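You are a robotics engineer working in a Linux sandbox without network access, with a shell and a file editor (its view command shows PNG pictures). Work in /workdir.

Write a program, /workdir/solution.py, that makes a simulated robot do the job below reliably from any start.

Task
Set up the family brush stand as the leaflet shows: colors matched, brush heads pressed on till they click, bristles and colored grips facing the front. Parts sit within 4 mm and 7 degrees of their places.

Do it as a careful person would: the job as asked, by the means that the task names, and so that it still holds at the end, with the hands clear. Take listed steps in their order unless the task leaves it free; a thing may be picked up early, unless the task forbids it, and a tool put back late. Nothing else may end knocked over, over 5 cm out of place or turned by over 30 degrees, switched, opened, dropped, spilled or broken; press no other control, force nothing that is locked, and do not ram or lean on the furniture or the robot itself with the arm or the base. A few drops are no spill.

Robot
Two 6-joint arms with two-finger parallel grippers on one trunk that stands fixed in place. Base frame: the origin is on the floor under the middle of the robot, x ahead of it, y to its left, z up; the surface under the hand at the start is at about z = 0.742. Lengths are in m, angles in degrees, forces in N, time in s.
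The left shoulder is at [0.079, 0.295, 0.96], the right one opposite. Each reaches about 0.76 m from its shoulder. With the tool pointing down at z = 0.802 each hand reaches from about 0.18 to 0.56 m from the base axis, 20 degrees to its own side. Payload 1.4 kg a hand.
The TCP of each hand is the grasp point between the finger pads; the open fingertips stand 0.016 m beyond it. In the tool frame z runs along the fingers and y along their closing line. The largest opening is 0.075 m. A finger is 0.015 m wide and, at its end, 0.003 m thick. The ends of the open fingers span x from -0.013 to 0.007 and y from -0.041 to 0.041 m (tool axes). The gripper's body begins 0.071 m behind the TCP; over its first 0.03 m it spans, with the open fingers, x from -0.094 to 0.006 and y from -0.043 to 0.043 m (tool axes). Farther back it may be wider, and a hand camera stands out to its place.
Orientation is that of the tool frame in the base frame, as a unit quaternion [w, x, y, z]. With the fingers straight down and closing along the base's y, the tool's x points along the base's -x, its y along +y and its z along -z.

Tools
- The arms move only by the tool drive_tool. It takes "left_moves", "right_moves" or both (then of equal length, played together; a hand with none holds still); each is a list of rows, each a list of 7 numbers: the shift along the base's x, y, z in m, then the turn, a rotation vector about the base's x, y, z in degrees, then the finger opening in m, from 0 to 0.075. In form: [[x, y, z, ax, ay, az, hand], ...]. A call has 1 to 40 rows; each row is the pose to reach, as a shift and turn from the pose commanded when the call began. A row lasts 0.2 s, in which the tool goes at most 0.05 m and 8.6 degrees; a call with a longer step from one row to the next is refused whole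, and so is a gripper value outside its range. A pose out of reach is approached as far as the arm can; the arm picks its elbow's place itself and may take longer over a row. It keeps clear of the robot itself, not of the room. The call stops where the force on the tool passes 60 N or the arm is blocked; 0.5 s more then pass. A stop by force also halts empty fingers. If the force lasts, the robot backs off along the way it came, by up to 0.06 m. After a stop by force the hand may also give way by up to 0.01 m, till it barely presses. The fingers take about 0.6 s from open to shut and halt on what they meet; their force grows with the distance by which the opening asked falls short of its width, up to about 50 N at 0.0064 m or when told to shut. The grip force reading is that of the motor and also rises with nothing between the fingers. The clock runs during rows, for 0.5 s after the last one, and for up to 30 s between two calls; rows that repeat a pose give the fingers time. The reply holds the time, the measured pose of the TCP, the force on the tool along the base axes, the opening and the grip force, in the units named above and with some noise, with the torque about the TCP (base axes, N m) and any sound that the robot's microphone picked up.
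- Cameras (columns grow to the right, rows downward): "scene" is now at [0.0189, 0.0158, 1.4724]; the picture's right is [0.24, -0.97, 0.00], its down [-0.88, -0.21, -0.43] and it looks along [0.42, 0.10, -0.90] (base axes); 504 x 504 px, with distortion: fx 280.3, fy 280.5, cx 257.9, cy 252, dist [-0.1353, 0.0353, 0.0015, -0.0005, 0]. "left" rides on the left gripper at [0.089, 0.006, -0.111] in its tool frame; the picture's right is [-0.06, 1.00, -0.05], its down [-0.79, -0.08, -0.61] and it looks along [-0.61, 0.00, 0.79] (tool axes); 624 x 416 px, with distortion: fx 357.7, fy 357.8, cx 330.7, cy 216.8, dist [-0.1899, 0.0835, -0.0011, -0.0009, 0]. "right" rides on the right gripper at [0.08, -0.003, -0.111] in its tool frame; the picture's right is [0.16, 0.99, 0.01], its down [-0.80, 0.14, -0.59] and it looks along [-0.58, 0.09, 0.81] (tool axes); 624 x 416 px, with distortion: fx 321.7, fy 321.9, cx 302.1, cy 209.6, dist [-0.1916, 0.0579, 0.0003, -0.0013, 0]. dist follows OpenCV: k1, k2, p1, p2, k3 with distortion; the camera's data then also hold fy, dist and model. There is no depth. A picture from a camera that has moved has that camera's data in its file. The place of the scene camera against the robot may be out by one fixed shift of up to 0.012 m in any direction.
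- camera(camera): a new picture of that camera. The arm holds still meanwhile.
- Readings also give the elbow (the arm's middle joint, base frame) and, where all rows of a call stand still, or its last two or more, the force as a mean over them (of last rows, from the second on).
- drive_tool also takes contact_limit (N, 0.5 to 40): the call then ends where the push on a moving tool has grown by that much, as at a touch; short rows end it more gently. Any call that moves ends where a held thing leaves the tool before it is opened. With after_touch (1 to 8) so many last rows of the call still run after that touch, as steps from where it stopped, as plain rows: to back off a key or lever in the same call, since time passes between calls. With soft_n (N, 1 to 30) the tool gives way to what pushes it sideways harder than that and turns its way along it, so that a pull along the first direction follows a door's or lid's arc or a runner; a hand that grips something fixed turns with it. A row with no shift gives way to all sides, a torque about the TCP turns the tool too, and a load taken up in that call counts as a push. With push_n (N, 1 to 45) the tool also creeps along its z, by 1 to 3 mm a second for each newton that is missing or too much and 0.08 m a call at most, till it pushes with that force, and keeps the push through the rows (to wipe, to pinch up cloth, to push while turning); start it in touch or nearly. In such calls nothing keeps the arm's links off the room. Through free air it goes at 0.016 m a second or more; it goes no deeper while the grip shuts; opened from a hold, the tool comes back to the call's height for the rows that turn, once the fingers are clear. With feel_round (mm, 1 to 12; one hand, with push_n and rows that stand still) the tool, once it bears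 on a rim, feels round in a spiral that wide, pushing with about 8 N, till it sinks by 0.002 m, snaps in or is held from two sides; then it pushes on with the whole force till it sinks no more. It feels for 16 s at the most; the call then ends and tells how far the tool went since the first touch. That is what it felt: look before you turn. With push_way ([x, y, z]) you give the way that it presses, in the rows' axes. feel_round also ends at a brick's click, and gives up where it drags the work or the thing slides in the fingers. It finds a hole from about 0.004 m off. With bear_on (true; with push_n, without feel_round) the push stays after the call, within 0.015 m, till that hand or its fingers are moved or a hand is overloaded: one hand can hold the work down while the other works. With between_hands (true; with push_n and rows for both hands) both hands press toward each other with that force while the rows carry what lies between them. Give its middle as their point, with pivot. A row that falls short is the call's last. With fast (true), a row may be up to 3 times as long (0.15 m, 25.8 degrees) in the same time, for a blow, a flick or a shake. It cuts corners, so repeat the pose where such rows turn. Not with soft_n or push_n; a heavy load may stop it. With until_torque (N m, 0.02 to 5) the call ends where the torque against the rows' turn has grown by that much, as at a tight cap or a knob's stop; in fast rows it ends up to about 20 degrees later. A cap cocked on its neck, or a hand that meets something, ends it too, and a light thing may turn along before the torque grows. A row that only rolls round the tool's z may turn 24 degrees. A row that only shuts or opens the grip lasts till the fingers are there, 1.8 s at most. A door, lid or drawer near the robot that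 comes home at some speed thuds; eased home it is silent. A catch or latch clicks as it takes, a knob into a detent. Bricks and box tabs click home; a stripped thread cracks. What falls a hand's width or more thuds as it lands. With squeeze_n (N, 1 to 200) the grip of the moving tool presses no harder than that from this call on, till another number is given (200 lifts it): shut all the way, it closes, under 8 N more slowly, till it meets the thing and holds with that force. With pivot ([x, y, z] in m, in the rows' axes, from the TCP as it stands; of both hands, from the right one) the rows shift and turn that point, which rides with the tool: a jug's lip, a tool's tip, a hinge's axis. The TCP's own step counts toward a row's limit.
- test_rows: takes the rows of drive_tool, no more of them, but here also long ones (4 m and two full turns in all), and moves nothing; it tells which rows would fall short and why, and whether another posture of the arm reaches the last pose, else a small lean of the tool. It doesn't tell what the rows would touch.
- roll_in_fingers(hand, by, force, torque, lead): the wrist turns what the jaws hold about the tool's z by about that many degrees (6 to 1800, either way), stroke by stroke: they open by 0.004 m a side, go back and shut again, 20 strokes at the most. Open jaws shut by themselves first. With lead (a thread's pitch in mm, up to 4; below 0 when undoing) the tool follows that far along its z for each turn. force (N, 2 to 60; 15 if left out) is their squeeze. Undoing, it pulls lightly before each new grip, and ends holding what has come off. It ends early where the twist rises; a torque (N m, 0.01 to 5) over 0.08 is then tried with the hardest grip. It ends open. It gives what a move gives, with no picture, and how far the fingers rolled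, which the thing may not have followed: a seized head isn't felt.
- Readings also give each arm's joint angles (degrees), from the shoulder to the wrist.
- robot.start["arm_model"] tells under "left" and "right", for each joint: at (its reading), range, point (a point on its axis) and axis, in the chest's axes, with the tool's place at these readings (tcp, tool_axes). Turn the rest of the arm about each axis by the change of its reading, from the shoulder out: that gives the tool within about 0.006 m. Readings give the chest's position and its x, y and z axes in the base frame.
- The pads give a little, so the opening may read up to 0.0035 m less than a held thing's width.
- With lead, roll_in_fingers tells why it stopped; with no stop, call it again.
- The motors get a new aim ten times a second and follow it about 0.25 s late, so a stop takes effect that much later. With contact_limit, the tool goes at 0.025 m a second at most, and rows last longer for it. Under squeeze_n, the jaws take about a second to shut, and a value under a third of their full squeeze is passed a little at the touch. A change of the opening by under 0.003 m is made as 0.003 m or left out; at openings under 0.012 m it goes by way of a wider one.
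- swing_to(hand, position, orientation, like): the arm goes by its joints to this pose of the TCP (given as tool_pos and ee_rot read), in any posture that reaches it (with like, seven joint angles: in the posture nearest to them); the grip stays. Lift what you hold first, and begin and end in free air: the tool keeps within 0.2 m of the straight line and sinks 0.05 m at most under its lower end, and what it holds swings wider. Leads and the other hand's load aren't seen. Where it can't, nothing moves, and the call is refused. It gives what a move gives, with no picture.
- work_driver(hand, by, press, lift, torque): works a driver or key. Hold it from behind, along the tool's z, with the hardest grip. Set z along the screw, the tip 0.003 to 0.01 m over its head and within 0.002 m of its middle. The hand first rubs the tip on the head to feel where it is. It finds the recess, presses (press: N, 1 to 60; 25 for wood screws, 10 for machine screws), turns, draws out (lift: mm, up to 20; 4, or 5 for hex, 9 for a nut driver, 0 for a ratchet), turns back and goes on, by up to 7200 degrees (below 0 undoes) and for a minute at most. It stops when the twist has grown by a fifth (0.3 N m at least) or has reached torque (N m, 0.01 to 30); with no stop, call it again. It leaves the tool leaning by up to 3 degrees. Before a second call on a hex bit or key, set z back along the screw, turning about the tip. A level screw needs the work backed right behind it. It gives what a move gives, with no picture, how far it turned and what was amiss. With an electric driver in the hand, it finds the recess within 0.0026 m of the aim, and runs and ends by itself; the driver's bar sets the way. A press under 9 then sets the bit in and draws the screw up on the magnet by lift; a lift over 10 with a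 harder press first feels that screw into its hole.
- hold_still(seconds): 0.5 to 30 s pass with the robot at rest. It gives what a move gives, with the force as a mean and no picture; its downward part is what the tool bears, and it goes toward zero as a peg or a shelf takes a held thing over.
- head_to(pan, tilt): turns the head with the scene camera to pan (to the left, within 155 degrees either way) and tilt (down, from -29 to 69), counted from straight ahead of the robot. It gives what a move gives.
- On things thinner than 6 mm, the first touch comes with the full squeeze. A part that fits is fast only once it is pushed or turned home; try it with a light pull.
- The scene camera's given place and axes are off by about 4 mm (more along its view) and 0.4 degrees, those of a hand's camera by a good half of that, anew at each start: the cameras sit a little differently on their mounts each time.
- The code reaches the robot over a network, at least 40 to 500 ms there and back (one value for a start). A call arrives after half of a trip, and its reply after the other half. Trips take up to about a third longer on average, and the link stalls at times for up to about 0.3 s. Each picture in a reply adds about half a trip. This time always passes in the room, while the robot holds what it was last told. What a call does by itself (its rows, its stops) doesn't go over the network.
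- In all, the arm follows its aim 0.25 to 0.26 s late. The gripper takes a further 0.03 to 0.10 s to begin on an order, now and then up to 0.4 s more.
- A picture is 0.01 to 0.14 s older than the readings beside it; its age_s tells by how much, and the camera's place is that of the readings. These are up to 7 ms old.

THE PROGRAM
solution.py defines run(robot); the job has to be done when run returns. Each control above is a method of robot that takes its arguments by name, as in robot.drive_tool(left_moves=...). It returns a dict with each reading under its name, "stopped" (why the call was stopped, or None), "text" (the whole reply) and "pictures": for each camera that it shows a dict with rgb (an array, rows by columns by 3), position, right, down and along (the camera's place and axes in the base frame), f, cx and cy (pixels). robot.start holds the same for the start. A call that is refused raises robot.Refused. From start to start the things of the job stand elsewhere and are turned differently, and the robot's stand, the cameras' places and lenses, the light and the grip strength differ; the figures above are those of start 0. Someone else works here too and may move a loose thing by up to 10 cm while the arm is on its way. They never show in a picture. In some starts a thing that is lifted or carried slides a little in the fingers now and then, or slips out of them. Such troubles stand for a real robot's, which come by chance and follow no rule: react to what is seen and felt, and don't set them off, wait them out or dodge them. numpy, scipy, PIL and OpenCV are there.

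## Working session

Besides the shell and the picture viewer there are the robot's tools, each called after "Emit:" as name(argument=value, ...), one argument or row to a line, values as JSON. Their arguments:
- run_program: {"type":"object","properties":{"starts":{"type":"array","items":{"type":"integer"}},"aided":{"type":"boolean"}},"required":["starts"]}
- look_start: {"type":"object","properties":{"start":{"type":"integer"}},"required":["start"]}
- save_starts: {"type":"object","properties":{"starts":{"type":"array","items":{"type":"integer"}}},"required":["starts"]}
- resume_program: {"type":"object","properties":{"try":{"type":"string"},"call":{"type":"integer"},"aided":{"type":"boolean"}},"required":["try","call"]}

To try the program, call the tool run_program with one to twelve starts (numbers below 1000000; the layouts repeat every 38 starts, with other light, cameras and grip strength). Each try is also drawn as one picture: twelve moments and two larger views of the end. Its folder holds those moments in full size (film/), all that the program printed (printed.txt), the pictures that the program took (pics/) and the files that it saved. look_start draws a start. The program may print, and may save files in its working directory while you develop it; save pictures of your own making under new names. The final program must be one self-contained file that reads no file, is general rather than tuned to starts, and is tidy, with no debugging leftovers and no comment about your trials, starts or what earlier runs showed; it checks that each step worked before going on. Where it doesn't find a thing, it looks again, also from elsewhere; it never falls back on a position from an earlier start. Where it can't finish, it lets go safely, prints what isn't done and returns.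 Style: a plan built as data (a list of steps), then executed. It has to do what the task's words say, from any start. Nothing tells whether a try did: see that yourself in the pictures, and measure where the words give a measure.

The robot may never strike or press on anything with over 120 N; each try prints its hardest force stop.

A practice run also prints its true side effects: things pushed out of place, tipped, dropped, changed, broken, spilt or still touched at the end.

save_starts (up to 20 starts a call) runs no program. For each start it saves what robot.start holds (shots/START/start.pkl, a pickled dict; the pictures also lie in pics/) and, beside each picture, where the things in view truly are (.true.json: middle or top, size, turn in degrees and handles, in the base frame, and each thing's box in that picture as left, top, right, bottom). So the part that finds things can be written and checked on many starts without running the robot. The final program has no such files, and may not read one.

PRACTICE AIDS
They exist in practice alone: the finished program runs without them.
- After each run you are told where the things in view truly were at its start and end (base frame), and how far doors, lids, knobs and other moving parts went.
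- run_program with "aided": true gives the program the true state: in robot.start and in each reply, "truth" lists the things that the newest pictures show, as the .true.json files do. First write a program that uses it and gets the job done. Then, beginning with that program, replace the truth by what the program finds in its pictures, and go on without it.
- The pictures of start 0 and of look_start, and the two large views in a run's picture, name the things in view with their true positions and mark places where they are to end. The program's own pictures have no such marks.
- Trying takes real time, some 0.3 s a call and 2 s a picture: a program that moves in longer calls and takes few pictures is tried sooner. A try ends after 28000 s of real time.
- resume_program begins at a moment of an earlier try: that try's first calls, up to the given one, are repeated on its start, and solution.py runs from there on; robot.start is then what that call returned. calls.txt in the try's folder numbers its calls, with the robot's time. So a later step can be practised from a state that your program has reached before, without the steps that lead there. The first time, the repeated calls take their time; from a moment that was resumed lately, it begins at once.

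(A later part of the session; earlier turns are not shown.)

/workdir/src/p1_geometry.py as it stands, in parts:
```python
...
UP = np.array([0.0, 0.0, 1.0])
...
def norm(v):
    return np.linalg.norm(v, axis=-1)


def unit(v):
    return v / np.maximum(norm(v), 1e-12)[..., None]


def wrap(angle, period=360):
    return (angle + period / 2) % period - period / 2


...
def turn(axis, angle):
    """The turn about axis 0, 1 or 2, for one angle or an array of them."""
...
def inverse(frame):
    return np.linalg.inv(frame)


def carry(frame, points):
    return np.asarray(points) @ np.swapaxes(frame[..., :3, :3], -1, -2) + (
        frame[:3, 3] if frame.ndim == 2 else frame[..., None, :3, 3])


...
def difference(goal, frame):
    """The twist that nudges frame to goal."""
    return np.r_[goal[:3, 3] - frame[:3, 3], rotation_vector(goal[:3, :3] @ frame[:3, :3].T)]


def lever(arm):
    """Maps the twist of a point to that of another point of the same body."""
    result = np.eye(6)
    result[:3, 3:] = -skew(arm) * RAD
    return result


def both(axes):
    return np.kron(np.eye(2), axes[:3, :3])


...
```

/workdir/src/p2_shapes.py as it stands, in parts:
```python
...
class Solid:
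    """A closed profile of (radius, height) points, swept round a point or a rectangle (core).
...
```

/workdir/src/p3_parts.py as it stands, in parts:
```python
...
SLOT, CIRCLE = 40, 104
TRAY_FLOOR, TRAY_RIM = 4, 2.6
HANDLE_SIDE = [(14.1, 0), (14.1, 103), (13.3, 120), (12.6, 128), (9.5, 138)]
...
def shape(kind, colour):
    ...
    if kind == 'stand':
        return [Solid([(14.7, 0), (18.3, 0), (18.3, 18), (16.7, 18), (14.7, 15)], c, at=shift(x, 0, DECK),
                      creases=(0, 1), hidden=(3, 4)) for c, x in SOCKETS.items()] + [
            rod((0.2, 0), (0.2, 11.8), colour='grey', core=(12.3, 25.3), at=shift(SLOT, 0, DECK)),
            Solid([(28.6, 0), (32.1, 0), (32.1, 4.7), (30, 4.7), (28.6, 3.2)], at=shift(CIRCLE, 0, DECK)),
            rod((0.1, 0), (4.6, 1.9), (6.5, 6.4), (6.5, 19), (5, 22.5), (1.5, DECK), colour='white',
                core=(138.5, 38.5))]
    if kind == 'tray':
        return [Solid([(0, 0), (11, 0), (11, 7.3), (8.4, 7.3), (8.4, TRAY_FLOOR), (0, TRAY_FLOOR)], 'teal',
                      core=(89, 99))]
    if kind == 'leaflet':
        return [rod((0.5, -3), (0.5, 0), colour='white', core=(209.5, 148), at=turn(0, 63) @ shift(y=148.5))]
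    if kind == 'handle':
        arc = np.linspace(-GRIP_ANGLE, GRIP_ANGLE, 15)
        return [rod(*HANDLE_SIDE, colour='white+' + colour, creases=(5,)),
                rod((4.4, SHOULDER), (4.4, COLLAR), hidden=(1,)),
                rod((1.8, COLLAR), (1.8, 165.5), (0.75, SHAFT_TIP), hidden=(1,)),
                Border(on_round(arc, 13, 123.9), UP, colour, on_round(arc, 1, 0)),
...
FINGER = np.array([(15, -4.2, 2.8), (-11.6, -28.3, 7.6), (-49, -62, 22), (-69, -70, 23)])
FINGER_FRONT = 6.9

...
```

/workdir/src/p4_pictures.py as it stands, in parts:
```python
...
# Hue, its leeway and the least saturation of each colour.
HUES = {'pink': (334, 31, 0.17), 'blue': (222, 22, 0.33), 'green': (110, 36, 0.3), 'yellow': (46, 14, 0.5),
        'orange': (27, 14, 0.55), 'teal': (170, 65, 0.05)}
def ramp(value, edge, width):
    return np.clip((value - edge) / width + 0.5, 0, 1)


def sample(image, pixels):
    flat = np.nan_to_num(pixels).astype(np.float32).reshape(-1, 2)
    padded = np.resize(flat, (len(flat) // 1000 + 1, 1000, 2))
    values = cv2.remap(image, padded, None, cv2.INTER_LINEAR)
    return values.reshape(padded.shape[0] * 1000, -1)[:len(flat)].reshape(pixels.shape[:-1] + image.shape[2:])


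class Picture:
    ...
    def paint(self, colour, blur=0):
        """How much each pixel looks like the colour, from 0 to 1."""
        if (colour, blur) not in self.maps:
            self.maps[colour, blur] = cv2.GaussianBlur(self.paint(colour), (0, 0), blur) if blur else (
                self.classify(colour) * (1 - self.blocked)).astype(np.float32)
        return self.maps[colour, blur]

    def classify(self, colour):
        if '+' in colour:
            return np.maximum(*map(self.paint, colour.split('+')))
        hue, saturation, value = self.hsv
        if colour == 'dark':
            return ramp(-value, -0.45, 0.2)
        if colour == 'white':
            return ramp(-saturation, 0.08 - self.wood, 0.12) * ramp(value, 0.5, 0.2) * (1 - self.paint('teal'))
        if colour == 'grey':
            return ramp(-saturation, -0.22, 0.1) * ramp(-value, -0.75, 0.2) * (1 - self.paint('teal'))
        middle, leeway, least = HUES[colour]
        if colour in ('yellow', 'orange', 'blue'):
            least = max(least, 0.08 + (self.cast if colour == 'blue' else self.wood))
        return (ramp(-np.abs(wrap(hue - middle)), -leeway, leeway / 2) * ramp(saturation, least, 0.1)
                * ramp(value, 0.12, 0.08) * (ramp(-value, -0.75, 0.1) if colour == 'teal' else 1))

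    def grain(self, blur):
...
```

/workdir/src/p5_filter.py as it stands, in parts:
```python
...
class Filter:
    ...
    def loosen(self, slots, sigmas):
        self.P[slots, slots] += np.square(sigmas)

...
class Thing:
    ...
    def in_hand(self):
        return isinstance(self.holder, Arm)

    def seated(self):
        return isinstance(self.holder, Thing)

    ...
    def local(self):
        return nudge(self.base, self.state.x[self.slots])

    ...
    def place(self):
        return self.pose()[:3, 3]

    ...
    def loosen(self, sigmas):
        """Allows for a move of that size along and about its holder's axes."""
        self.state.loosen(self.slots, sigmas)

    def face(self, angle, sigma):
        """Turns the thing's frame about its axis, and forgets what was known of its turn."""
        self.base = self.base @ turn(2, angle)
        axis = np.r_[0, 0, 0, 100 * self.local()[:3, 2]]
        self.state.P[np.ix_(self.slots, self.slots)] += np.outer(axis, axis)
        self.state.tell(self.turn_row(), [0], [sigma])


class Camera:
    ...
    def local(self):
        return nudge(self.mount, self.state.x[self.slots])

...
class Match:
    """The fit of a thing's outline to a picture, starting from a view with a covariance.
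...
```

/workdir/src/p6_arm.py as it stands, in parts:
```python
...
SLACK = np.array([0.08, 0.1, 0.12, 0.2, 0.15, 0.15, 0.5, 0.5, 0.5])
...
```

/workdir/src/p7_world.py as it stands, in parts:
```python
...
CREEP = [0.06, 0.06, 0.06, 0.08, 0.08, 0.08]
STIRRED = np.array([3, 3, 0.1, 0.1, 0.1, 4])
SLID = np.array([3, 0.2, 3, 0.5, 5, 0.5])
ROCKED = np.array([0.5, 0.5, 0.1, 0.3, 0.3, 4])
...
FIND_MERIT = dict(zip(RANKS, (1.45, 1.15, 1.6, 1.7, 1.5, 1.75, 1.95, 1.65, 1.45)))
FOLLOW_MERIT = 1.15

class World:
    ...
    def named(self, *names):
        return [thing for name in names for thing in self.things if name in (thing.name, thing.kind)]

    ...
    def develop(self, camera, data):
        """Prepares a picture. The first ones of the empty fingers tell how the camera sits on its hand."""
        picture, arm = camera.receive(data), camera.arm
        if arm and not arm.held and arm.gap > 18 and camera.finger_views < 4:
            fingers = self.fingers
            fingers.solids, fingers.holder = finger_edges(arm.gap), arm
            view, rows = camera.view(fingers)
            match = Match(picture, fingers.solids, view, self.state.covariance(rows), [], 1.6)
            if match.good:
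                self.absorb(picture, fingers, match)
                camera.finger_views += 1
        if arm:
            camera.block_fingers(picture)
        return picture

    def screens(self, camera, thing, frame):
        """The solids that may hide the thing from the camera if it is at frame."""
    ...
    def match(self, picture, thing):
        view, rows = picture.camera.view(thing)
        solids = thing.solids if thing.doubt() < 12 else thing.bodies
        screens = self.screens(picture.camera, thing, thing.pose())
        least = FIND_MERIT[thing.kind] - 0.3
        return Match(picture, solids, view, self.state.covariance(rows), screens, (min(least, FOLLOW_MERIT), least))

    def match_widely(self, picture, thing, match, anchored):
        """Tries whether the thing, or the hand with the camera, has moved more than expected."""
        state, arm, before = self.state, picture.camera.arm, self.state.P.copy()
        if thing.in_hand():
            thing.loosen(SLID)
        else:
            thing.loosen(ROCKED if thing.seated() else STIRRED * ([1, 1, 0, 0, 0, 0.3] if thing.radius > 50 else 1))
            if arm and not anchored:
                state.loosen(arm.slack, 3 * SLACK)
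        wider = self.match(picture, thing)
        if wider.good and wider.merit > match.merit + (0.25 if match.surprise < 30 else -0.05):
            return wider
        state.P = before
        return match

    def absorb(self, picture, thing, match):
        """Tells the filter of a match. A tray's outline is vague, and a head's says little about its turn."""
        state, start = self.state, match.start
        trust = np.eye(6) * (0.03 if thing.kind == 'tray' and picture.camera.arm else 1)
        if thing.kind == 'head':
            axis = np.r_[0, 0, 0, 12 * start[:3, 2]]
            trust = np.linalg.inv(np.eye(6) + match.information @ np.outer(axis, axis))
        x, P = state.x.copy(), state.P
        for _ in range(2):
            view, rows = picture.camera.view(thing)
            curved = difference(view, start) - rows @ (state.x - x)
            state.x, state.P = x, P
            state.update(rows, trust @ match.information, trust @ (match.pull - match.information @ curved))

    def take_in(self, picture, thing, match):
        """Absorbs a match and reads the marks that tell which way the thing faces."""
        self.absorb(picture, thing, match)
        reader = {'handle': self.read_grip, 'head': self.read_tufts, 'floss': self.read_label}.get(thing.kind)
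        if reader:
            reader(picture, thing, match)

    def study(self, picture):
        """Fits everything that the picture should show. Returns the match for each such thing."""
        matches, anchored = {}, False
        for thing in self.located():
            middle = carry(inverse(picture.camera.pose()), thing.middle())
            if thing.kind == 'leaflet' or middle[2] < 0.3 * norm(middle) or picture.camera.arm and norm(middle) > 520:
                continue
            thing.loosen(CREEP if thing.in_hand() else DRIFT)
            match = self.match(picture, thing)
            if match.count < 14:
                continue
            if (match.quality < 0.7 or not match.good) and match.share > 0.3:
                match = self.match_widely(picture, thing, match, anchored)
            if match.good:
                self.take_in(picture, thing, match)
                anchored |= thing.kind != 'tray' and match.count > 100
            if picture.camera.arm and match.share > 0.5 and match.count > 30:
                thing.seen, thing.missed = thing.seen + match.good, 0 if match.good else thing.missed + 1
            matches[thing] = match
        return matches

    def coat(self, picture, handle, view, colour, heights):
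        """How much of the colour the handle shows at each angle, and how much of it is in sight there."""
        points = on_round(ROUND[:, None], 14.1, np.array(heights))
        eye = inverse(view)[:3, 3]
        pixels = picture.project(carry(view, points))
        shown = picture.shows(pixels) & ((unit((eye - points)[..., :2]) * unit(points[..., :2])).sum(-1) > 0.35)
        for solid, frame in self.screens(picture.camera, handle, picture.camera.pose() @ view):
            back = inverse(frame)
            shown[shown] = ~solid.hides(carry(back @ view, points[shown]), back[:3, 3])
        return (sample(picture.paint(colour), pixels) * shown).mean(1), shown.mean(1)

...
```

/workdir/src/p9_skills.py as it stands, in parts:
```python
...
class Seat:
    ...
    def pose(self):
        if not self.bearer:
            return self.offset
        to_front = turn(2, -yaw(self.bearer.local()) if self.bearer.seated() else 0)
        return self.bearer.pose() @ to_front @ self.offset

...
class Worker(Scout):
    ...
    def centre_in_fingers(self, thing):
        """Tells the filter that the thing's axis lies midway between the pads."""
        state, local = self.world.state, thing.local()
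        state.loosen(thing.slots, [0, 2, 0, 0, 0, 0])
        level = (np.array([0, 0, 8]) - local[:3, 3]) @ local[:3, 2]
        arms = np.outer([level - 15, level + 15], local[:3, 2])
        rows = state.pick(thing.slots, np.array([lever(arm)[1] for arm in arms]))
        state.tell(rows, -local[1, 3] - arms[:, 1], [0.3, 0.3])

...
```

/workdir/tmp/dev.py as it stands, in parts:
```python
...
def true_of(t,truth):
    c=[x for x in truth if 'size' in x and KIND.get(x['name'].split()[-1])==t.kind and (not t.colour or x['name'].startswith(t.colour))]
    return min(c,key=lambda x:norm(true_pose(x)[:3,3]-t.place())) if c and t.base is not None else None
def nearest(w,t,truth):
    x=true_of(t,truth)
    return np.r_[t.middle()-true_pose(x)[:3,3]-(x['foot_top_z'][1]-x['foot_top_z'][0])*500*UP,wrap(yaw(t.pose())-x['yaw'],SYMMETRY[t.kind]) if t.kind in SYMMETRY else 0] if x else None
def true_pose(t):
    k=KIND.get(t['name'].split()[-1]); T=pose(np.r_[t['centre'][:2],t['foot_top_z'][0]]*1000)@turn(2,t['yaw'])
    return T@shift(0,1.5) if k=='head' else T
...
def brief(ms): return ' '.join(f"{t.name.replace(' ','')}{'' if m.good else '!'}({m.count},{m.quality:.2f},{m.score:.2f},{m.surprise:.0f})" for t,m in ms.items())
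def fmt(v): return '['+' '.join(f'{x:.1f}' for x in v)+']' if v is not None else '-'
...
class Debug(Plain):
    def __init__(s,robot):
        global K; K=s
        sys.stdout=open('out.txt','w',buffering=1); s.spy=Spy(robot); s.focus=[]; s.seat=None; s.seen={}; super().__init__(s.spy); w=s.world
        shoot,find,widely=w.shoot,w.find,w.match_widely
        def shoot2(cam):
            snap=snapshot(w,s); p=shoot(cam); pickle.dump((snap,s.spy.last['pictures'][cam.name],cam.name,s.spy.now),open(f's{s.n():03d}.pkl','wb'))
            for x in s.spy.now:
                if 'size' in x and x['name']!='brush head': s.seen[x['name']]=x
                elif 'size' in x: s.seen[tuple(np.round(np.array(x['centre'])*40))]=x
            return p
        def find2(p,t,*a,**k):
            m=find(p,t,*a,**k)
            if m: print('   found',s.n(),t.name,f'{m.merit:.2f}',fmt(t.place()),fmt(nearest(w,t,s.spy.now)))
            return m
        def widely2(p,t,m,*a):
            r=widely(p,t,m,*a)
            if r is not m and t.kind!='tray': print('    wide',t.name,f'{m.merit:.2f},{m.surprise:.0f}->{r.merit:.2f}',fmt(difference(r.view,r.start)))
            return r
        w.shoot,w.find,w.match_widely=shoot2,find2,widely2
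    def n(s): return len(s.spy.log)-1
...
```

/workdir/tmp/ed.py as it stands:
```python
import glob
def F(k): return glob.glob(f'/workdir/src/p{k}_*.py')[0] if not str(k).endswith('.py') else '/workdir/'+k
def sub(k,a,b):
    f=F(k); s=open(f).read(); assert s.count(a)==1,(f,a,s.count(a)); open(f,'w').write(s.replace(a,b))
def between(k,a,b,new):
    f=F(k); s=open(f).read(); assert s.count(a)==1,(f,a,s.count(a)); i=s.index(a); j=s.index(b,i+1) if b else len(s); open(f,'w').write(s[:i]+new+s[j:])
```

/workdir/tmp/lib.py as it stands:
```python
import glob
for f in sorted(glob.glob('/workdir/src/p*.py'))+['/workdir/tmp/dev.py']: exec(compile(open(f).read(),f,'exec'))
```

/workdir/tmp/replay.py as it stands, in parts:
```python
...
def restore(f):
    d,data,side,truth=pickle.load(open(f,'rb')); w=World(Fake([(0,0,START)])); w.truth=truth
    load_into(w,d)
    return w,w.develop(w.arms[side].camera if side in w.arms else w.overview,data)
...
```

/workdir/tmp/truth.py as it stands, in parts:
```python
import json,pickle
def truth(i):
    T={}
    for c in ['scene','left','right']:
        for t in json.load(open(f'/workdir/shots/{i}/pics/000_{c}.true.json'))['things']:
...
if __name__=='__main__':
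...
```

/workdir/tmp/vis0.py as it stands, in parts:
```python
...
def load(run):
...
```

View /workdir/tmp/a.png

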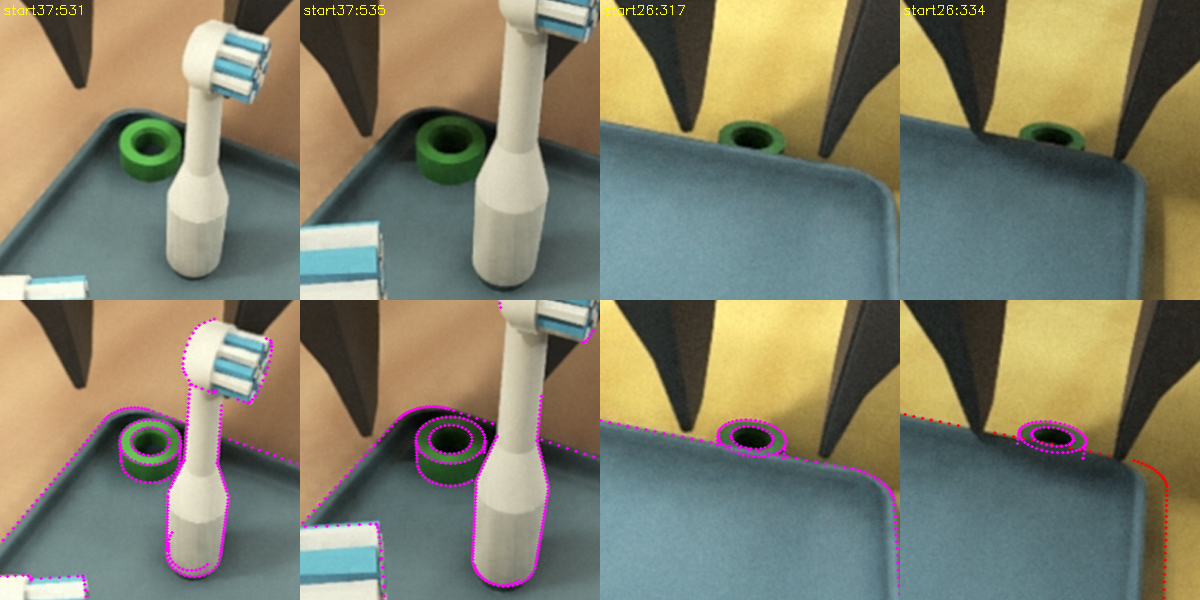

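```bash
cd /workdir/tmp; cat > c1.py <<'E'
from replay import *
for f in sorted(glob.glob('/workdir/shots/*/start.pkl'),key=lambda f:int(f.split('/')[3]))[:3]:
    pass
for r,n in (('026_start37',535),('026_start26',317),('026_start26',334)):
    w,p=restore(f'/workdir/runs/{r}/s{n}.pkl'); w.study(p)
    print([ (t['name'],t['centre'],t['size'],t['foot_top_z'],t['yaw']) for t in w.truth if t['name'] in('head tray',) or 'green' in t['name'] and 'ring' in t['name']])
    a=w.arms['right']; ring=w.named('green ring')[0]; tray=min(w.named('tray'),key=lambda t:norm(t.place()-ring.place()))
    print('tray err',fmt(nearest(w,tray,w.truth)),'ring err',fmt(nearest(w,ring,w.truth)),'ring in tray',fmt(carry(inverse(tray.pose()),ring.place())))
    print([fmt(x) for x in carry(inverse(tray.pose())@a.pose(),[(x,s*(a.gap/2+1.4),15) for s in(1,-1) for x in(6.9,-4.2)])])
E
python3 c1.py; cat dry.py
```

```text
[('green ring', [0.544, -0.433, 0.746], [0.018, 0.018, 0.008], [0.742, 0.75], 79.0)]
tray err [-2.1 -3.4 3.5 -0.2] ring err [-4.0 -1.9 3.5 0.0] ring in tray [84.2 90.3 3.9]
['[73.9 110.0 12.8]', '[83.8 114.1 15.7]', '[88.2 76.2 12.2]', '[98.1 80.3 15.2]']
[('green ring', [0.347, -0.371, 0.745], [0.018, 0.018, 0.008], [0.741, 0.749], 153.0)]
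tray err [1.9 -2.8 4.0 -0.6] ring err [-0.8 -1.3 4.0 0.0] ring in tray [108.0 -73.4 -0.1]
['[102.7 -56.7 8.9]', '[112.8 -56.8 13.6]', '[102.3 -92.5 9.1]', '[112.4 -92.6 13.8]']
[('green ring', [0.348, -0.375, 0.745], [0.018, 0.018, 0.008], [0.741, 0.749], 149.0)]
tray err [-6.4 -2.0 3.9 -2.6] ring err [-5.4 0.0 3.9 0.0] ring in tray [110.4 -76.8 -0.1]
['[102.6 -58.4 7.9]', '[112.1 -57.8 13.4]', '[104.5 -94.9 8.2]', '[114.1 -94.4 13.7]']
from replay import *
from truth import truth
def build(i):
    w=World(Fake([(0,0,START)])); from_truth(w,truth(i))
    for tr in w.named('tray'):
        if w.named('handle','head'): w.furnish(tr,min(w.named('handle','head'),key=lambda t:norm(t.place()-tr.place())).kind)
    return w
def put(t,T): t.base=T; t.state.x[t.slots]=0
def job(w,t,seat):
    out=''
    for _ in range(8):
        if seat.holds(t):
            a=seat.turn_left(t)
            if t.kind!='handle' or abs(a)<2: return out
            g,am=plan_stroke(w,t,a); put(t,t.pose()@turn(2,am)); out+='t'; continue
        g,e,s=plan_carry(w,t,seat.pose())
        if t.kind=='head' and s is None and abs(yaw(e))>1:
            g,am=plan_stroke(w,t,-yaw(e)); put(t,t.pose()@turn(2,am)); out+='t'; continue
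        room=min(clearance(w,T@g.tool,hand_balls(g.arm),g.opening,t,T[2,3]+5.5) for T in (t.pose(),(seat.pose() if s is None else s)@e))
        put(t,(seat.pose() if s is None else s)@e); out+=g.arm.side[0].upper()+str(round(np.arccos(-g.tool[2,2])/RAD))+(f'({room:.0f})' if room<4 else '')
        if s is None or upright(s): put(t,pose(t.place())@turn(2,yaw(t.pose())))
    return out+'LOOP'
def dry(w):
    out=[]; done=set()
    for _,action,parts in PLAN:
        if action!='assemble': continue
        jobs=[(n,Seat(w.named(b)[0],shift(*p))) for n,b,p in parts if w.named(b)]
        for n,seat in sorted(jobs,key=lambda j:-j[1].pose()[0,3]):
            sp=[t for t in w.named(n) if t not in done]
            if not sp: out.append('-'); continue
            t=min(sp,key=lambda t:norm(t.place()-seat.pose()[:3,3])); done.add(t)
            try: out.append(job(w,t,seat))
            except Trouble as e: out.append('FAIL:'+t.name); put(t,seat.pose())
    return out
if __name__=='__main__':
  for i in map(int,sys.argv[1:]):
    t0=time.time(); print(i,*dry(build(i)),f'{time.time()-t0:.0f}s',flush=True)
```

```bash
cd /workdir/tmp; cat > c1.py <<'E'
from replay import *
from truth import truth
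print([(t['name'],t['size'],t['foot_top_z']) for t in truth(26) if 'tray' in t['name']])
for i in range(38):
    T=truth(i); tr=[t for t in T if t['name']=='head tray']
    if not tr: continue
    F=true_pose(tr[0]); o=[]
    for t in T:
        if t['name'].endswith(('ring','saucer')):
            p=carry(inverse(F),true_pose(t)[:3,3]); d=np.abs(p[:2])-[100,110]
            r=9 if 'ring' in t['name'] else 28
            if abs(d.max())<r+16: o.append(t['name'].split()[-1][0]+fmt(d).replace('.0',''))
    print(i,*o,end=' | ')
E
python3 c1.py;  python3 zoom.py 3 400 026_start37:546:greenring:0,0,4:45 026_start26:313:greenring:0,0,4:40 026_start26:328:greenring:0,0,4:50
```

```text
[('brush head tray', [0.2, 0.22, 0.024], [0.741, 0.765]), ('handle tray', [0.2, 0.22, 0.016], [0.741, 0.757])]
```

View /workdir/tmp/a.png

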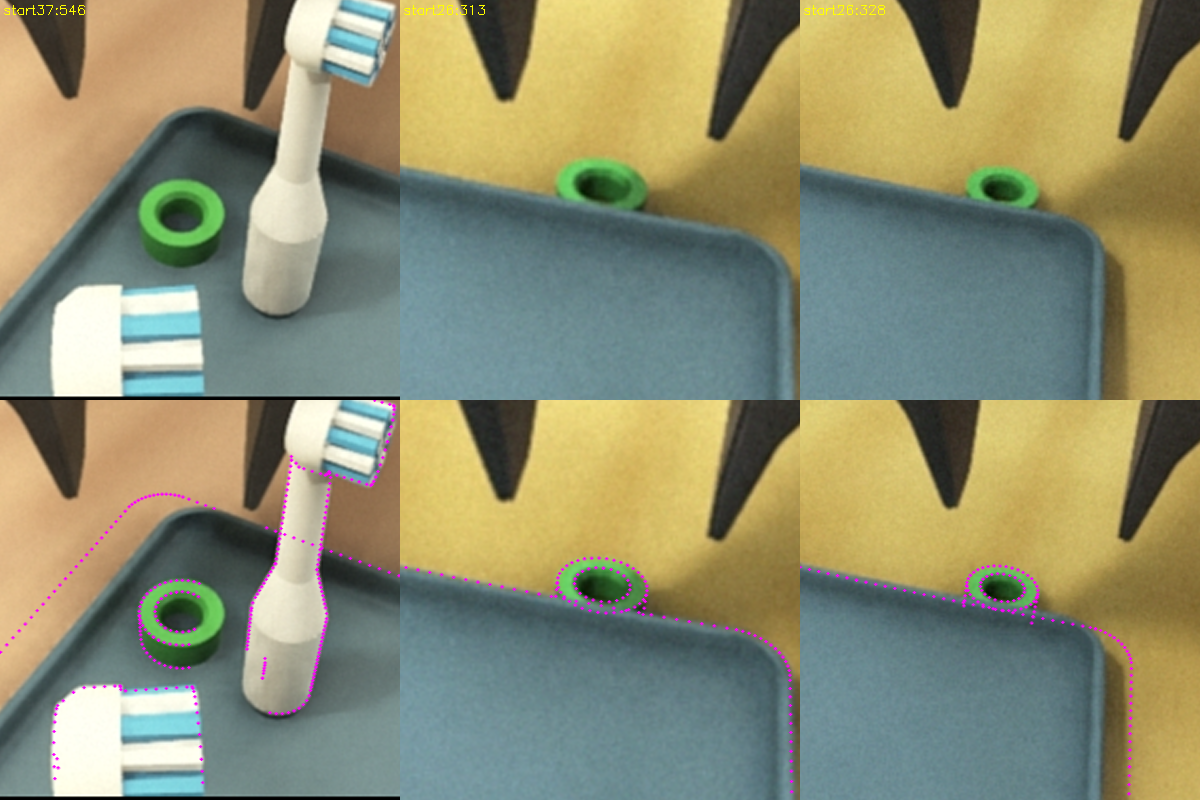

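```bash
cd /workdir/tmp; sed -i "s/t\['name'\]=='head tray'/t['name']=='brush head tray'/" c1.py; python3 c1.py | tail -1; cat > c2.py <<'E'
from replay import *
import random
random.seed(1)
fs=[f for r in('026_start37','026_start26','026_start0','026_start2','026_start13','026_start4','026_start6','026_start1') for f in random.sample(sorted(glob.glob(f'/workdir/runs/{r}/s[0-4]*.pkl'))[8:],22)]
P={'old':[(0,0),(11,0),(11,7.3),(8.4,7.3),(8.4,4),(0,4)]}
for h in(10,12):
    P[f'sq{h}']=[(0,0),(11,0),(11,h),(8,h),(8,4),(0,4)]
    P[f'rd{h}']=[(0,0),(10,0),(11,1),(11,h-1),(10,h),(8,h),(8,4),(0,4)]
P['sl12']=[(0,0),(8,0),(11,11),(10,12),(8,12),(6,4),(0,4)]
P['sl10']=[(0,0),(8,0),(11,9),(10,10),(8,10),(6,4),(0,4)]
R={k:[] for k in P}
for f in fs:
    w,p=restore(f)
    if not p.camera.arm: continue
    ms=w.study(p)
    for tr in w.named('tray'):
        x=true_of(tr,w.truth)
        if tr not in ms or ms[tr].count<120 or not x or norm(true_pose(x)[:3,3]-tr.place())>30: continue
        e=[nearest(w,t,w.truth) for t,m in ms.items() if m.good and t.kind not in('tray','stand') and norm(t.place()-tr.place())<150 and not t.holder]
        e=[v[:3] for v in e if v is not None and norm(v[:3])<15]
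        if not e: continue
        T=pose(np.mean(e,0))@true_pose(x); T[2,3]=tr.place()[2]; eye=p.camera.pose(); al=unit((T[:3,3]-eye[:3,3])*[1,1,0])
        C=both(eye).T@np.diag(np.square([3,3,.1,.1,.1,1.5]))@both(eye)
        for k,pr in P.items():
            m=Match(p,[Solid(pr,'teal',core=(89,99))],inverse(eye)@T,C,w.screens(p.camera,tr,T),1)
            R[k].append((((eye@m.view)[:3,3]-T[:3,3])@al,m.quality,m.share))
for k,v in R.items():
    v=np.array(v); a=v[:,2]>.7; print(k,a.sum(),(~a).sum(),'whole',np.median(v[a,:2],0),'part',np.median(v[~a,:2],0))
E
echo; python3 c2.py
```

```text
0 s[-92.7 -43.4] | 1 r[-15.9 -106.2] | 2 r[-19.6 -107.5] r[24.7 -104.4] | 3 s[-56.6 -31.3] r[21.6 -42.3] | 4 r[-45.5 -19.4] | 5 | 6 | 7 | 8 s[-89.9 -39.1] | 9 s[-87.2 -35.9] | 10 s[-99.4 -37] r[19.8 -93] | 11 r[-21.4 -88.6] | 12 s[-50.1 -41] r[-12.6 -103.7] | 13 | 14 r[-12.5 -92.9] | 15 r[-64.2 -14.5] | 16 | 17 r[23.8 -45.6] | 18 r[-24 -92] s[-97.8 -37.8] | 19 | 20 s[-32.5 -53.6] | 21 s[-89.2 -34.1] | 22 s[-36 -35] r[24 -43] | 23 r[22.1 -79.5] | 24 r[19.2 -28] | 25 s[-82.8 -32.2] r[-21.5 -86.7] | 26 s[-97.3 -34.9] r[8.8 -38.1] | 27 s[-87.4 -35.6] | 28 r[-24.4 -33.1] | 29 | 30 r[-18.4 -48.9] | 31 r[-2 -56.7] | 32 r[-18.7 -22.3] r[-18.2 -75.7] | 33 | 34 | 35 r[24.2 -54.5] | 36 r[-16.1 -72] r[-27.3 -20.3] | 37 r[-14 -18] | 
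old 21 74 whole [2.54 0.67] part [2.67 0.7 ]
sq10 18 77 whole [-0.29  0.74] part [-0.35  0.78]
rd10 19 76 whole [-0.04  0.73] part [0.1 0.8]
sq12 18 77 whole [-3.93  0.69] part [-3.89  0.72]
rd12 19 76 whole [-2.83  0.7 ] part [-3.17  0.77]
sl12 20 75 whole [-3.11  0.7 ] part [-3.4   0.77]
sl10 20 75 whole [-1.31  0.88] part [-0.34  0.9 ]
```

Emit:
save_starts(
  starts=[64,69,75,102,107,145],
)

```text
shots/64: start.pkl, pics/000_scene.true.json, pics/000_right.true.json, pics/000_left.true.json
shots/69: start.pkl, pics/000_scene.true.json, pics/000_right.true.json, pics/000_left.true.json
shots/75: start.pkl, pics/000_scene.true.json, pics/000_right.true.json, pics/000_left.true.json
shots/102: start.pkl, pics/000_scene.true.json, pics/000_right.true.json, pics/000_left.true.json
shots/107: start.pkl, pics/000_scene.true.json, pics/000_right.true.json, pics/000_left.true.json
shots/145: start.pkl, pics/000_scene.true.json, pics/000_right.true.json, pics/000_left.true.json
```

```bash
cd /workdir/tmp; cat > c1.py <<'E'
from replay import *
from truth import truth
for i in (26,64,102,31,69,107,145,37,75):
    T=truth(i); tr=[t for t in T if t['name']=='brush head tray']
    F=true_pose(tr[0]); o=[]
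    for t in T:
        if t['name'].endswith(('ring',)):
            p=carry(inverse(F),true_pose(t)[:3,3]); d=np.abs(p[:2])-[100,110]
            o.append(t['name'][0]+fmt(np.r_[d,p[2],t['tilt']]).replace('.0',''))
    print(i,fmt(F[:3,3]),tr[0]['tilt'],*o)
E
python3 c1.py
```

```text
26 [417.0 -261.0 741.0] 0 b[-51.6 -89.8 4 0] g[8.8 -38.1 0 0] p[-83 -107.3 4 0]
64 [417.0 -261.0 741.0] 0 b[-51.6 -89.8 4 0] g[8.8 -38.1 0 0] p[-83 -107.3 4 0]
102 [417.0 -261.0 741.0] 0 b[-51.6 -89.8 4 0] g[8.8 -38.1 0 0] p[-76.1 -102.6 4 0]
31 [371.0 -186.0 749.0] 0 b[-60 -74.7 4 0] g[-40.9 -88.9 4 0] p[-2 -56.7 5 0]
69 [371.0 -186.0 749.0] 0 b[-60 -74.7 4 0] g[-40.9 -88.9 4 0] p[-2 -56.7 5 0]
107 [371.0 -186.0 749.0] 0 b[-60 -74.7 4 0] g[-40.9 -88.9 4 0] p[-2 -56.7 5 0]
145 [371.0 -186.0 749.0] 0 b[-60 -74.7 4 0] g[-40.9 -88.9 4 0] p[-2 -56.7 5 0]
37 [452.0 -350.0 738.0] 0 b[-86 -108 4 0] g[-14 -18 4 0] p[-28 -107 4 0]
75 [452.0 -350.0 738.0] 0 b[-86 -108 4 0] g[-14 -18 4 0] p[-28 -107 4 0]
```

```bash
cd /workdir/tmp; cat > c1.py <<'E'
import json,cv2,numpy as np
ims=[]
for i in (31,69,107,145):
    for c in ('right',):
        J=json.load(open(f'/workdir/shots/{i}/pics/000_{c}.true.json')); J=J if isinstance(J,list) else [v for v in J.values() if isinstance(v,list)][0]
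        for t in J:
            if t['name']=='pink ring':
                b=[v for k,v in t.items() if 'box' in k][0]; im=cv2.imread(f'/workdir/shots/{i}/pics/000_{c}.png'); print(i,t)
                ims.append(cv2.resize(cv2.getRectSubPix(im,(70,70),((b[0]+b[2])/2,(b[1]+b[3])/2)),(300,300),interpolation=cv2.INTER_CUBIC)[::-1,::-1])
cv2.imwrite('a.png',np.hstack(ims))
E
python3 c1.py | cut -c1-250
```

```text
31 {'name': 'pink ring', 'centre': [0.442, -0.272, 0.758], 'size': [0.018, 0.018, 0.008], 'yaw': 41.0, 'tilt': 0, 'foot_top_z': [0.754, 0.762], 'box': [396, 163, 409, 178]}
69 {'name': 'pink ring', 'centre': [0.442, -0.272, 0.758], 'size': [0.018, 0.018, 0.008], 'yaw': 41.0, 'tilt': 0, 'foot_top_z': [0.754, 0.762], 'box': [86, 214, 100, 230]}
107 {'name': 'pink ring', 'centre': [0.442, -0.272, 0.758], 'size': [0.018, 0.018, 0.008], 'yaw': 41.0, 'tilt': 0, 'foot_top_z': [0.754, 0.762], 'box': [83, 209, 98, 227]}
145 {'name': 'pink ring', 'centre': [0.442, -0.272, 0.758], 'size': [0.018, 0.018, 0.008], 'yaw': 41.0, 'tilt': 0, 'foot_top_z': [0.754, 0.762], 'box': [402, 211, 420, 228]}
```

View /workdir/tmp/a.png

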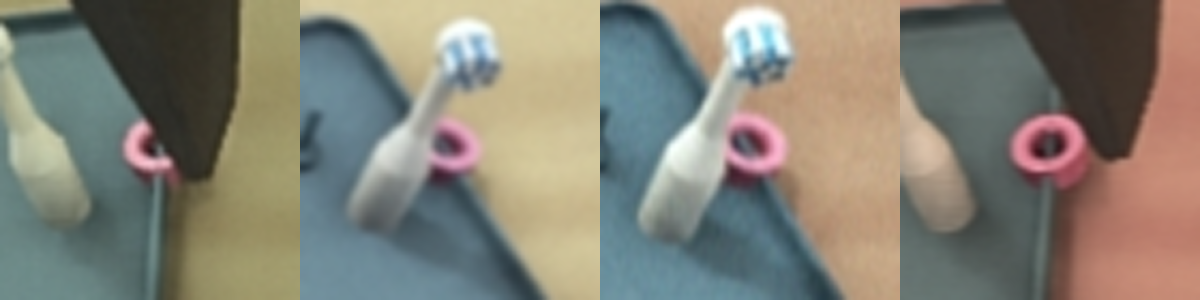

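```bash
cd /workdir; cp -r src src_v3; cd tmp; cat > e.py <<'E'
from ed import *
sub(3,"TRAY_FLOOR, TRAY_RIM = 4, 2.6","TRAY_FLOOR, TRAY_RIM = 4, 3.5")
sub(3,"""        return [Solid([(0, 0), (11, 0), (11, 7.3), (8.4, 7.3), (8.4, TRAY_FLOOR), (0, TRAY_FLOOR)], 'teal',
                      core=(89, 99))]""","""        return [Solid([(0, 0), (8.3, 0), (11, 8.8), (10, 10), (8.3, 10), (6, TRAY_FLOOR), (0, TRAY_FLOOR)], 'teal',
                      core=(89, 99))]""")
sub(4,"""        middle, leeway, least = HUES[colour]
        if colour in ('yellow', 'orange', 'blue'):
            least = max(least, 0.08 + (self.cast if colour == 'blue' else self.wood))
        return (ramp(-np.abs(wrap(hue - middle)), -leeway, leeway / 2) * ramp(saturation, least, 0.1)
                * ramp(value, 0.12, 0.08) * (ramp(-value, -0.75, 0.1) if colour == 'teal' else 1))
""","""        rival = {'yellow': self.wood, 'orange': self.wood, 'blue': max(self.cast, 0.25)}.get(colour, -1)
        return self.tinted(colour, rival + 0.08) * (ramp(-value, -0.75, 0.1) if colour == 'teal' else 1)

    def tinted(self, colour, least=0.0):
        \"\"\"Where the picture has the colour's hue, with at least that saturation.\"\"\"
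        (hue, saturation, value), (middle, leeway, usual) = self.hsv, HUES[colour]
        return (ramp(-np.abs(wrap(hue - middle)), -leeway, leeway / 2) * ramp(saturation, max(least, usual), 0.1)
                * ramp(value, 0.12, 0.08)).astype(np.float32)
""")
sub(4,"'blue': (222, 22, 0.33)","'blue': (222, 22, 0.26)")
sub(7,"return (sample(picture.paint(colour), pixels) * shown).mean(1), shown.mean(1)","return (sample(picture.tinted(colour), pixels) * shown).mean(1), shown.mean(1)")
between(7,"    def match_widely(","    def absorb(",'''    def match_widely(self, picture, thing, match, anchored, scale=1):
        """Tries whether the thing, or the hand with the camera, has moved more than expected."""
        state, arm, before = self.state, picture.camera.arm, self.state.P.copy()
        if thing.in_hand():
            thing.let_slide(scale * SLID)
        else:
            thing.loosen(ROCKED if thing.seated() else STIRRED * ([1, 1, 0, 0, 0, 0.3] if thing.radius > 50 else 1))
            if arm and not anchored:
                state.loosen(arm.slack, 3 * SLACK)
        wider = self.match(picture, thing)
        if wider.good and wider.merit > match.merit + (0.25 if match.surprise < 30 else -0.05):
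            return wider
        state.P = before
        return match

''')
sub(7,"""                match = self.match_widely(picture, thing, match, anchored)
""","""                match = self.match_widely(picture, thing, match, anchored)
            if thing.in_hand() and (match.quality < 0.6 or match.surprise > 12):
                match = self.match_widely(picture, thing, match, anchored, 3)
""")
sub(7,"SLID = np.array([3, 0.2, 3, 0.5, 5, 0.5])","SLID = np.array([3, 0.15, 3, 0.3, 4, 0.3])")
sub(5,"""    def face(self, angle, sigma):""","""    def let_slide(self, sigmas):
        \"\"\"Allows for a slip of that size between the pads.\"\"\"
        spread = lever(self.local()[:3, 3] - PADS) * sigmas
        self.state.P[np.ix_(self.slots, self.slots)] += spread @ spread.T

    def face(self, angle, sigma):""")
sub(3,"FINGER_FRONT = 6.9","FINGER_FRONT, PADS = 6.9, 8 * UP")
sub(9,"(np.array([0, 0, 8]) - local[:3, 3])","(PADS - local[:3, 3])")
sub(7,"0.03 if thing.kind == 'tray'","0.15 if thing.kind == 'tray'")
E
python3 e.py && cat lib.py | head -5; cat > sl.py <<'E'
# re-acquisition of a held thing after a slide
from replay import *
import random,collections
random.seed(2); R=collections.defaultdict(list)
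w,p=restore('/workdir/runs/026_start6/s153.pkl'); h=w.arms['left'].held; print(brief({h:w.study(p)[h]}),fmt(nearest(w,h,w.truth)))
fs=[f for r in('026_start37','026_start26','026_start0','026_start2','026_start13','026_start4') for f in sorted(glob.glob(f'/workdir/runs/{r}/s[0-7]*.pkl'))]; random.shuffle(fs)
for f in fs:
    d=pickle.load(open(f,'rb'))[0]; k=[x[0]['kind'] for x in d['things'] if x[1] in('left','right')]
    if not k or len(R[k[0]])>=14: continue
    w,p=restore(f); h=p.camera.arm and p.camera.arm.held
    if not h: continue
    m=w.study(p).get(h)
    if not m or m.quality<.6: continue
    T=h.local(); w,p=restore(f); h=p.camera.arm.held; up=p.camera.arm.pose()[2,:3]*[1,0,1]
    dz=random.uniform(.4,1)*{'ring':3,'saucer':5}.get(h.kind,14); a=random.uniform(-15,15)*(random.random()<.6)
    h.base=pose(PADS+dz*up)@turn(1,a)@pose(-PADS)@h.local(); w.state.x[h.slots]=0
    m=w.study(p).get(h); m=w.study(p).get(h); e=difference(h.local(),T); ok=norm(e[:3])<2 and abs(e[4])<3; R[h.kind].append(ok)
    if not ok: print(f[18:],h.name,round(dz),round(a),m and brief({h:m}),fmt(e))
print({k:(sum(v),len(v)) for k,v in R.items()})
E
python3 sl.py
```

```text
import glob
for f in sorted(glob.glob('/workdir/src/p*.py'))+['/workdir/tmp/dev.py']: exec(compile(open(f).read(),f,'exec'))
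greenhandle(218,0.83,1.54,15) [1.5 5.9 5.1 0.1]
start2/s068.pkl floss 10 -10 floss(52,0.81,0.98,1) [-1.2 0.1 -1.4 0.1 -5.6 0.1]
start37/s053.pkl floss 12 11 floss(121,0.82,1.27,1) [3.1 -0.1 -3.6 0.4 17.1 0.1]
start13/s458.pkl green ring 1 12 None [0.7 0.0 -2.1 -0.0 11.7 -0.0]
start13/s154.pkl cup 9 -9 cup!(188,0.21,0.41,7) [-14.1 -0.0 -3.5 -0.1 -9.1 -0.2]
start4/s732.pkl green ring 2 9 greenring(85,0.72,1.31,0) [2.3 0.0 -4.5 0.2 7.6 0.1]
start26/s272.pkl blue handle 10 0 bluehandle(162,0.85,1.02,0) [-7.8 0.3 -11.4 0.1 -0.1 0.3]
start4/s276.pkl pink handle 14 7 pinkhandle(192,0.74,0.48,0) [1.6 -0.3 -3.0 -0.2 2.1 -0.2]
start26/s107.pkl floss 14 0 floss(50,0.78,1.29,5) [-9.5 -0.3 7.0 -0.2 -13.1 0.1]
start37/s237.pkl pink handle 13 1 pinkhandle(141,0.82,0.90,0) [-10.4 -0.0 -7.8 0.0 0.9 -0.0]
start2/s502.pkl head 13 0 head!(40,0.28,0.11,3) [-9.7 -0.0 -9.3 -0.0 -0.2 -0.0]
start4/s781.pkl head 13 5 head!(85,0.33,0.11,4) [-2.9 -1.1 -13.0 2.7 4.7 -1.4]
start0/s056.pkl floss 6 6 floss(69,0.80,0.98,1) [1.0 0.0 -6.7 0.0 4.7 0.2]
start26/s173.pkl cup 9 8 cup(226,0.43,1.21,1) [1.9 0.2 -4.6 0.2 5.4 0.6]
start26/s155.pkl saucer 5 0 saucer(139,0.58,1.21,0) [1.0 0.0 -1.8 0.1 0.3 0.5]
start0/s504.pkl head 9 -6 head!(64,0.61,0.29,9) [-4.8 0.1 -6.9 -0.0 -5.1 0.0]
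start13/s609.pkl head 8 -3 head!(89,0.56,0.16,9) [-5.7 -0.0 -5.4 0.0 -1.8 -0.0]
start0/s058.pkl floss 10 1 floss(63,0.76,1.03,0) [-2.0 0.0 -10.2 -0.0 1.1 0.1]
start26/s043.pkl floss 8 -13 floss(50,0.52,1.16,1) [-10.2 -0.3 -3.9 0.5 -13.1 0.1]
{'saucer': (np.int64(13), 14), 'handle': (np.int64(11), 14), 'ring': (np.int64(12), 14), 'floss': (np.int64(8), 14), 'cup': (np.int64(12), 14), 'head': (np.int64(10), 14)}
```

```bash
cd /workdir/tmp; cat > e.py <<'E'
from ed import *
sub(7,"""        least = FIND_MERIT[thing.kind] - 0.3
""","""        least = HELD_MERIT if thing.in_hand() else FIND_MERIT[thing.kind] - 0.3
""")
sub(7,"FOLLOW_MERIT = 1.15","FOLLOW_MERIT, HELD_MERIT = 1.15, 0.85")
between(7,"    def match_widely(","    def absorb(",'''    def match_widely(self, picture, thing, match, anchored):
        """Tries whether the thing, or the hand with the camera, has moved more than expected."""
        state, arm, before = self.state, picture.camera.arm, self.state.P.copy()
        thing.loosen(ROCKED if thing.seated() else STIRRED * ([1, 1, 0, 0, 0, 0.3] if thing.radius > 50 else 1))
        if arm and not anchored:
            state.loosen(arm.slack, 3 * SLACK)
        return self.rematch(picture, thing, match, 0.25, before)

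    def match_slid(self, picture, thing, match):
        """Tries whether the thing has slid in the fingers: downward, a little in any way, or much."""
        for drop, scale in ((8, 0.2), (0, 1), (8, 2.5))[:1 if match.quality > 0.85 else 3]:
            before = self.state.P.copy()
            thing.let_slide(scale * SLID, drop)
            match = self.rematch(picture, thing, match, 0.03 + 0.7 / np.sqrt(match.count + 1), before)
        return match

    def rematch(self, picture, thing, match, gain, before):
        """Keeps the loosened filter only if it gives a match that is better by gain."""
        wider = self.match(picture, thing)
        if wider.good and wider.count > 0.5 * match.count and wider.merit > match.merit + (
                gain if match.surprise < 30 else -0.05):
            return wider
        self.state.P = before
        return match

''')
between(7,"            if (match.quality < 0.7 or not match.good) and match.share > 0.3:","            if match.good:\n                self.take_in(picture, thing, match)\n                anch","""            if thing.in_hand():
                match = self.match_slid(picture, thing, match)
            elif (match.quality < 0.7 or not match.good) and match.share > 0.3:
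                match = self.match_widely(picture, thing, match, anchored)
""")
between(5,"    def let_slide(","    def face(",'''    def let_slide(self, sigmas, drop):
        """Allows for a slip of that size between the pads, and for one straight down."""
        spread = np.c_[lever(self.local()[:3, 3] - PADS) * sigmas, np.r_[self.holder.pose()[2, :3] * [drop, 0, drop], 0, 0, 0]]
        self.state.P[np.ix_(self.slots, self.slots)] += spread @ spread.T

''')
sub('tmp/dev.py',"shoot,find,widely=w.shoot,w.find,w.match_widely","shoot,find,widely=w.shoot,w.find,w.rematch")
sub('tmp/dev.py',"w.shoot,w.find,w.match_widely=shoot2","w.shoot,w.find,w.rematch=shoot2")
E
python3 e.py; cat > sl2.py <<'E'
# false jumps of held things
from replay import *
import collections
R=collections.Counter(); N=collections.Counter()
for f in [f for r in sys.argv[1:] for f in sorted(glob.glob(f'/workdir/runs/{r}/s[0-7]*.pkl'))]:
    d=pickle.load(open(f,'rb'))[0]; k=[x[0]['kind'] for x in d['things'] if x[1] in('left','right')]
    if not k: continue
    w,p=restore(f); h=p.camera.arm and p.camera.arm.held
    if not h: continue
    N[h.kind]+=1; h.loosen(CREEP); m=w.match(p,h); m2=w.match_slid(p,h,m) if m.count>=14 else m
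    if m2 is not m:
        R[h.kind]+=1; B=p.camera.local(); e=difference(B@m2.view,B@m.view)
        if norm(e[:3])>1.5: print(f[18:],h.name,brief({h:m}).replace(h.name.replace(' ',''),''),brief({h:m2}).replace(h.name.replace(' ',''),''),fmt(e[[0,2,4]]))
print(R,N)
E
python3 sl.py > o1 & python3 sl2.py 026_start37 026_start0 026_start13 026_start2; wait; cat o1
```

```text
start37/s076.pkl floss (81,0.62,1.68,3) (88,0.84,1.73,7) [-1.6 1.4 -3.7]
start37/s208.pkl pink handle (149,0.73,1.01,1) (150,0.73,1.11,0) [3.2 -2.7 1.3]
start37/s468.pkl pink ring (81,0.74,1.17,2) (58,0.97,1.07,2) [-1.7 2.9 -0.4]
start37/s689.pkl head (83,0.70,0.71,1) (82,0.73,0.79,1) [-0.7 1.5 1.8]
start0/s180.pkl blue handle (268,0.90,1.10,0) (270,0.89,1.21,2) [-1.3 1.1 -0.5]
start0/s272.pkl blue ring (68,0.66,0.90,1) (64,0.67,1.06,1) [-0.2 -1.6 7.8]
start0/s276.pkl blue ring (64,0.78,1.30,0) (72,0.74,1.49,4) [4.3 -6.3 -0.1]
start0/s316.pkl pink ring !(77,0.30,0.42,2) (81,0.98,1.36,0) [0.8 1.6 0.5]
start0/s512.pkl head (91,0.81,0.48,1) (92,0.75,0.66,3) [2.6 -4.0 0.4]
start0/s522.pkl head (71,0.85,0.44,3) (85,0.78,0.71,2) [0.6 -2.6 -1.5]
start13/s124.pkl cup (190,0.67,1.10,1) (160,0.91,1.03,1) [1.8 -0.5 1.4]
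start13/s344.pkl pink ring (61,0.66,1.20,0) (59,0.78,1.20,1) [-1.9 2.7 -1.2]
start13/s398.pkl blue ring (82,0.76,1.16,1) (83,0.82,1.41,0) [-0.8 1.4 1.0]
start13/s403.pkl blue ring (82,0.79,1.18,0) (82,0.82,1.38,0) [-1.0 1.6 0.5]
start13/s435.pkl green ring (68,0.56,0.88,0) (35,0.63,1.28,6) [0.3 -1.6 10.2]
start13/s439.pkl green ring (35,0.74,1.02,2) (71,0.72,1.28,4) [10.2 -14.5 -0.0]
start13/s441.pkl green ring (35,0.69,1.10,0) (70,0.70,1.40,6) [11.1 -16.0 -0.1]
start13/s450.pkl green ring (35,0.63,0.97,1) (72,0.67,1.24,6) [10.1 -14.5 -0.1]
start13/s498.pkl head (72,0.78,0.81,2) (60,0.90,0.87,5) [1.4 -2.8 -4.4]
start2/s107.pkl saucer (154,0.59,0.93,0) (155,0.60,1.01,1) [1.1 -2.1 1.0]
start2/s574.pkl head (104,0.55,0.55,2) (112,0.80,0.43,12) [-2.4 2.4 -10.7]
start2/s583.pkl head (104,0.56,0.52,2) (115,0.83,0.40,11) [-2.3 2.3 -11.1]
Counter({'ring': 22, 'handle': 11, 'head': 7, 'cup': 4, 'saucer': 3, 'floss': 1}) Counter({'handle': 142, 'ring': 101, 'head': 96, 'floss': 38, 'cup': 32, 'saucer': 25})
greenhandle(219,0.79,1.51,18) [1.6 6.1 5.1 0.3]
start2/s068.pkl floss 10 -10 floss(50,0.80,1.00,0) [-0.5 0.1 -1.0 0.1 -3.1 0.0]
start37/s260.pkl blue handle 10 -4 bluehandle(217,0.67,0.77,0) [0.9 0.4 -3.1 0.1 2.0 0.3]
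start37/s053.pkl floss 12 11 floss(121,0.82,1.27,0) [2.9 -0.1 -3.4 0.3 17.1 0.0]
start13/s458.pkl green ring 1 12 None [0.7 0.0 -2.1 -0.0 11.7 -0.0]
start4/s732.pkl green ring 2 9 greenring(85,0.79,1.61,0) [7.5 0.5 -12.9 -0.9 7.0 -0.5]
start26/s272.pkl blue handle 10 0 bluehandle(162,0.84,1.01,0) [-7.9 0.1 -11.3 0.1 -0.1 0.1]
start4/s781.pkl head 13 5 head(95,0.60,0.71,27) [2.8 -0.3 -5.5 0.7 3.1 0.3]
start0/s056.pkl floss 6 6 floss(61,0.97,1.46,0) [0.8 -0.0 -0.5 0.0 3.1 0.0]
start0/s504.pkl head 9 -6 head(92,0.84,0.46,1) [-0.8 0.0 -0.3 0.6 -4.6 0.8]
start0/s058.pkl floss 10 1 floss(70,0.83,1.12,0) [-1.0 0.0 -7.6 0.0 0.3 -0.0]
start26/s043.pkl floss 8 -13 floss(54,0.76,1.24,5) [-4.5 -0.3 4.8 0.3 -11.0 -0.9]
start26/s145.pkl saucer 3 12 saucer(132,0.66,1.33,0) [-5.5 0.0 -7.4 -9.2 20.7 -21.9]
{'saucer': (np.int64(13), 14), 'handle': (np.int64(12), 14), 'ring': (np.int64(12), 14), 'floss': (np.int64(9), 14), 'cup': (np.int64(14), 14), 'head': (np.int64(12), 14)}
```

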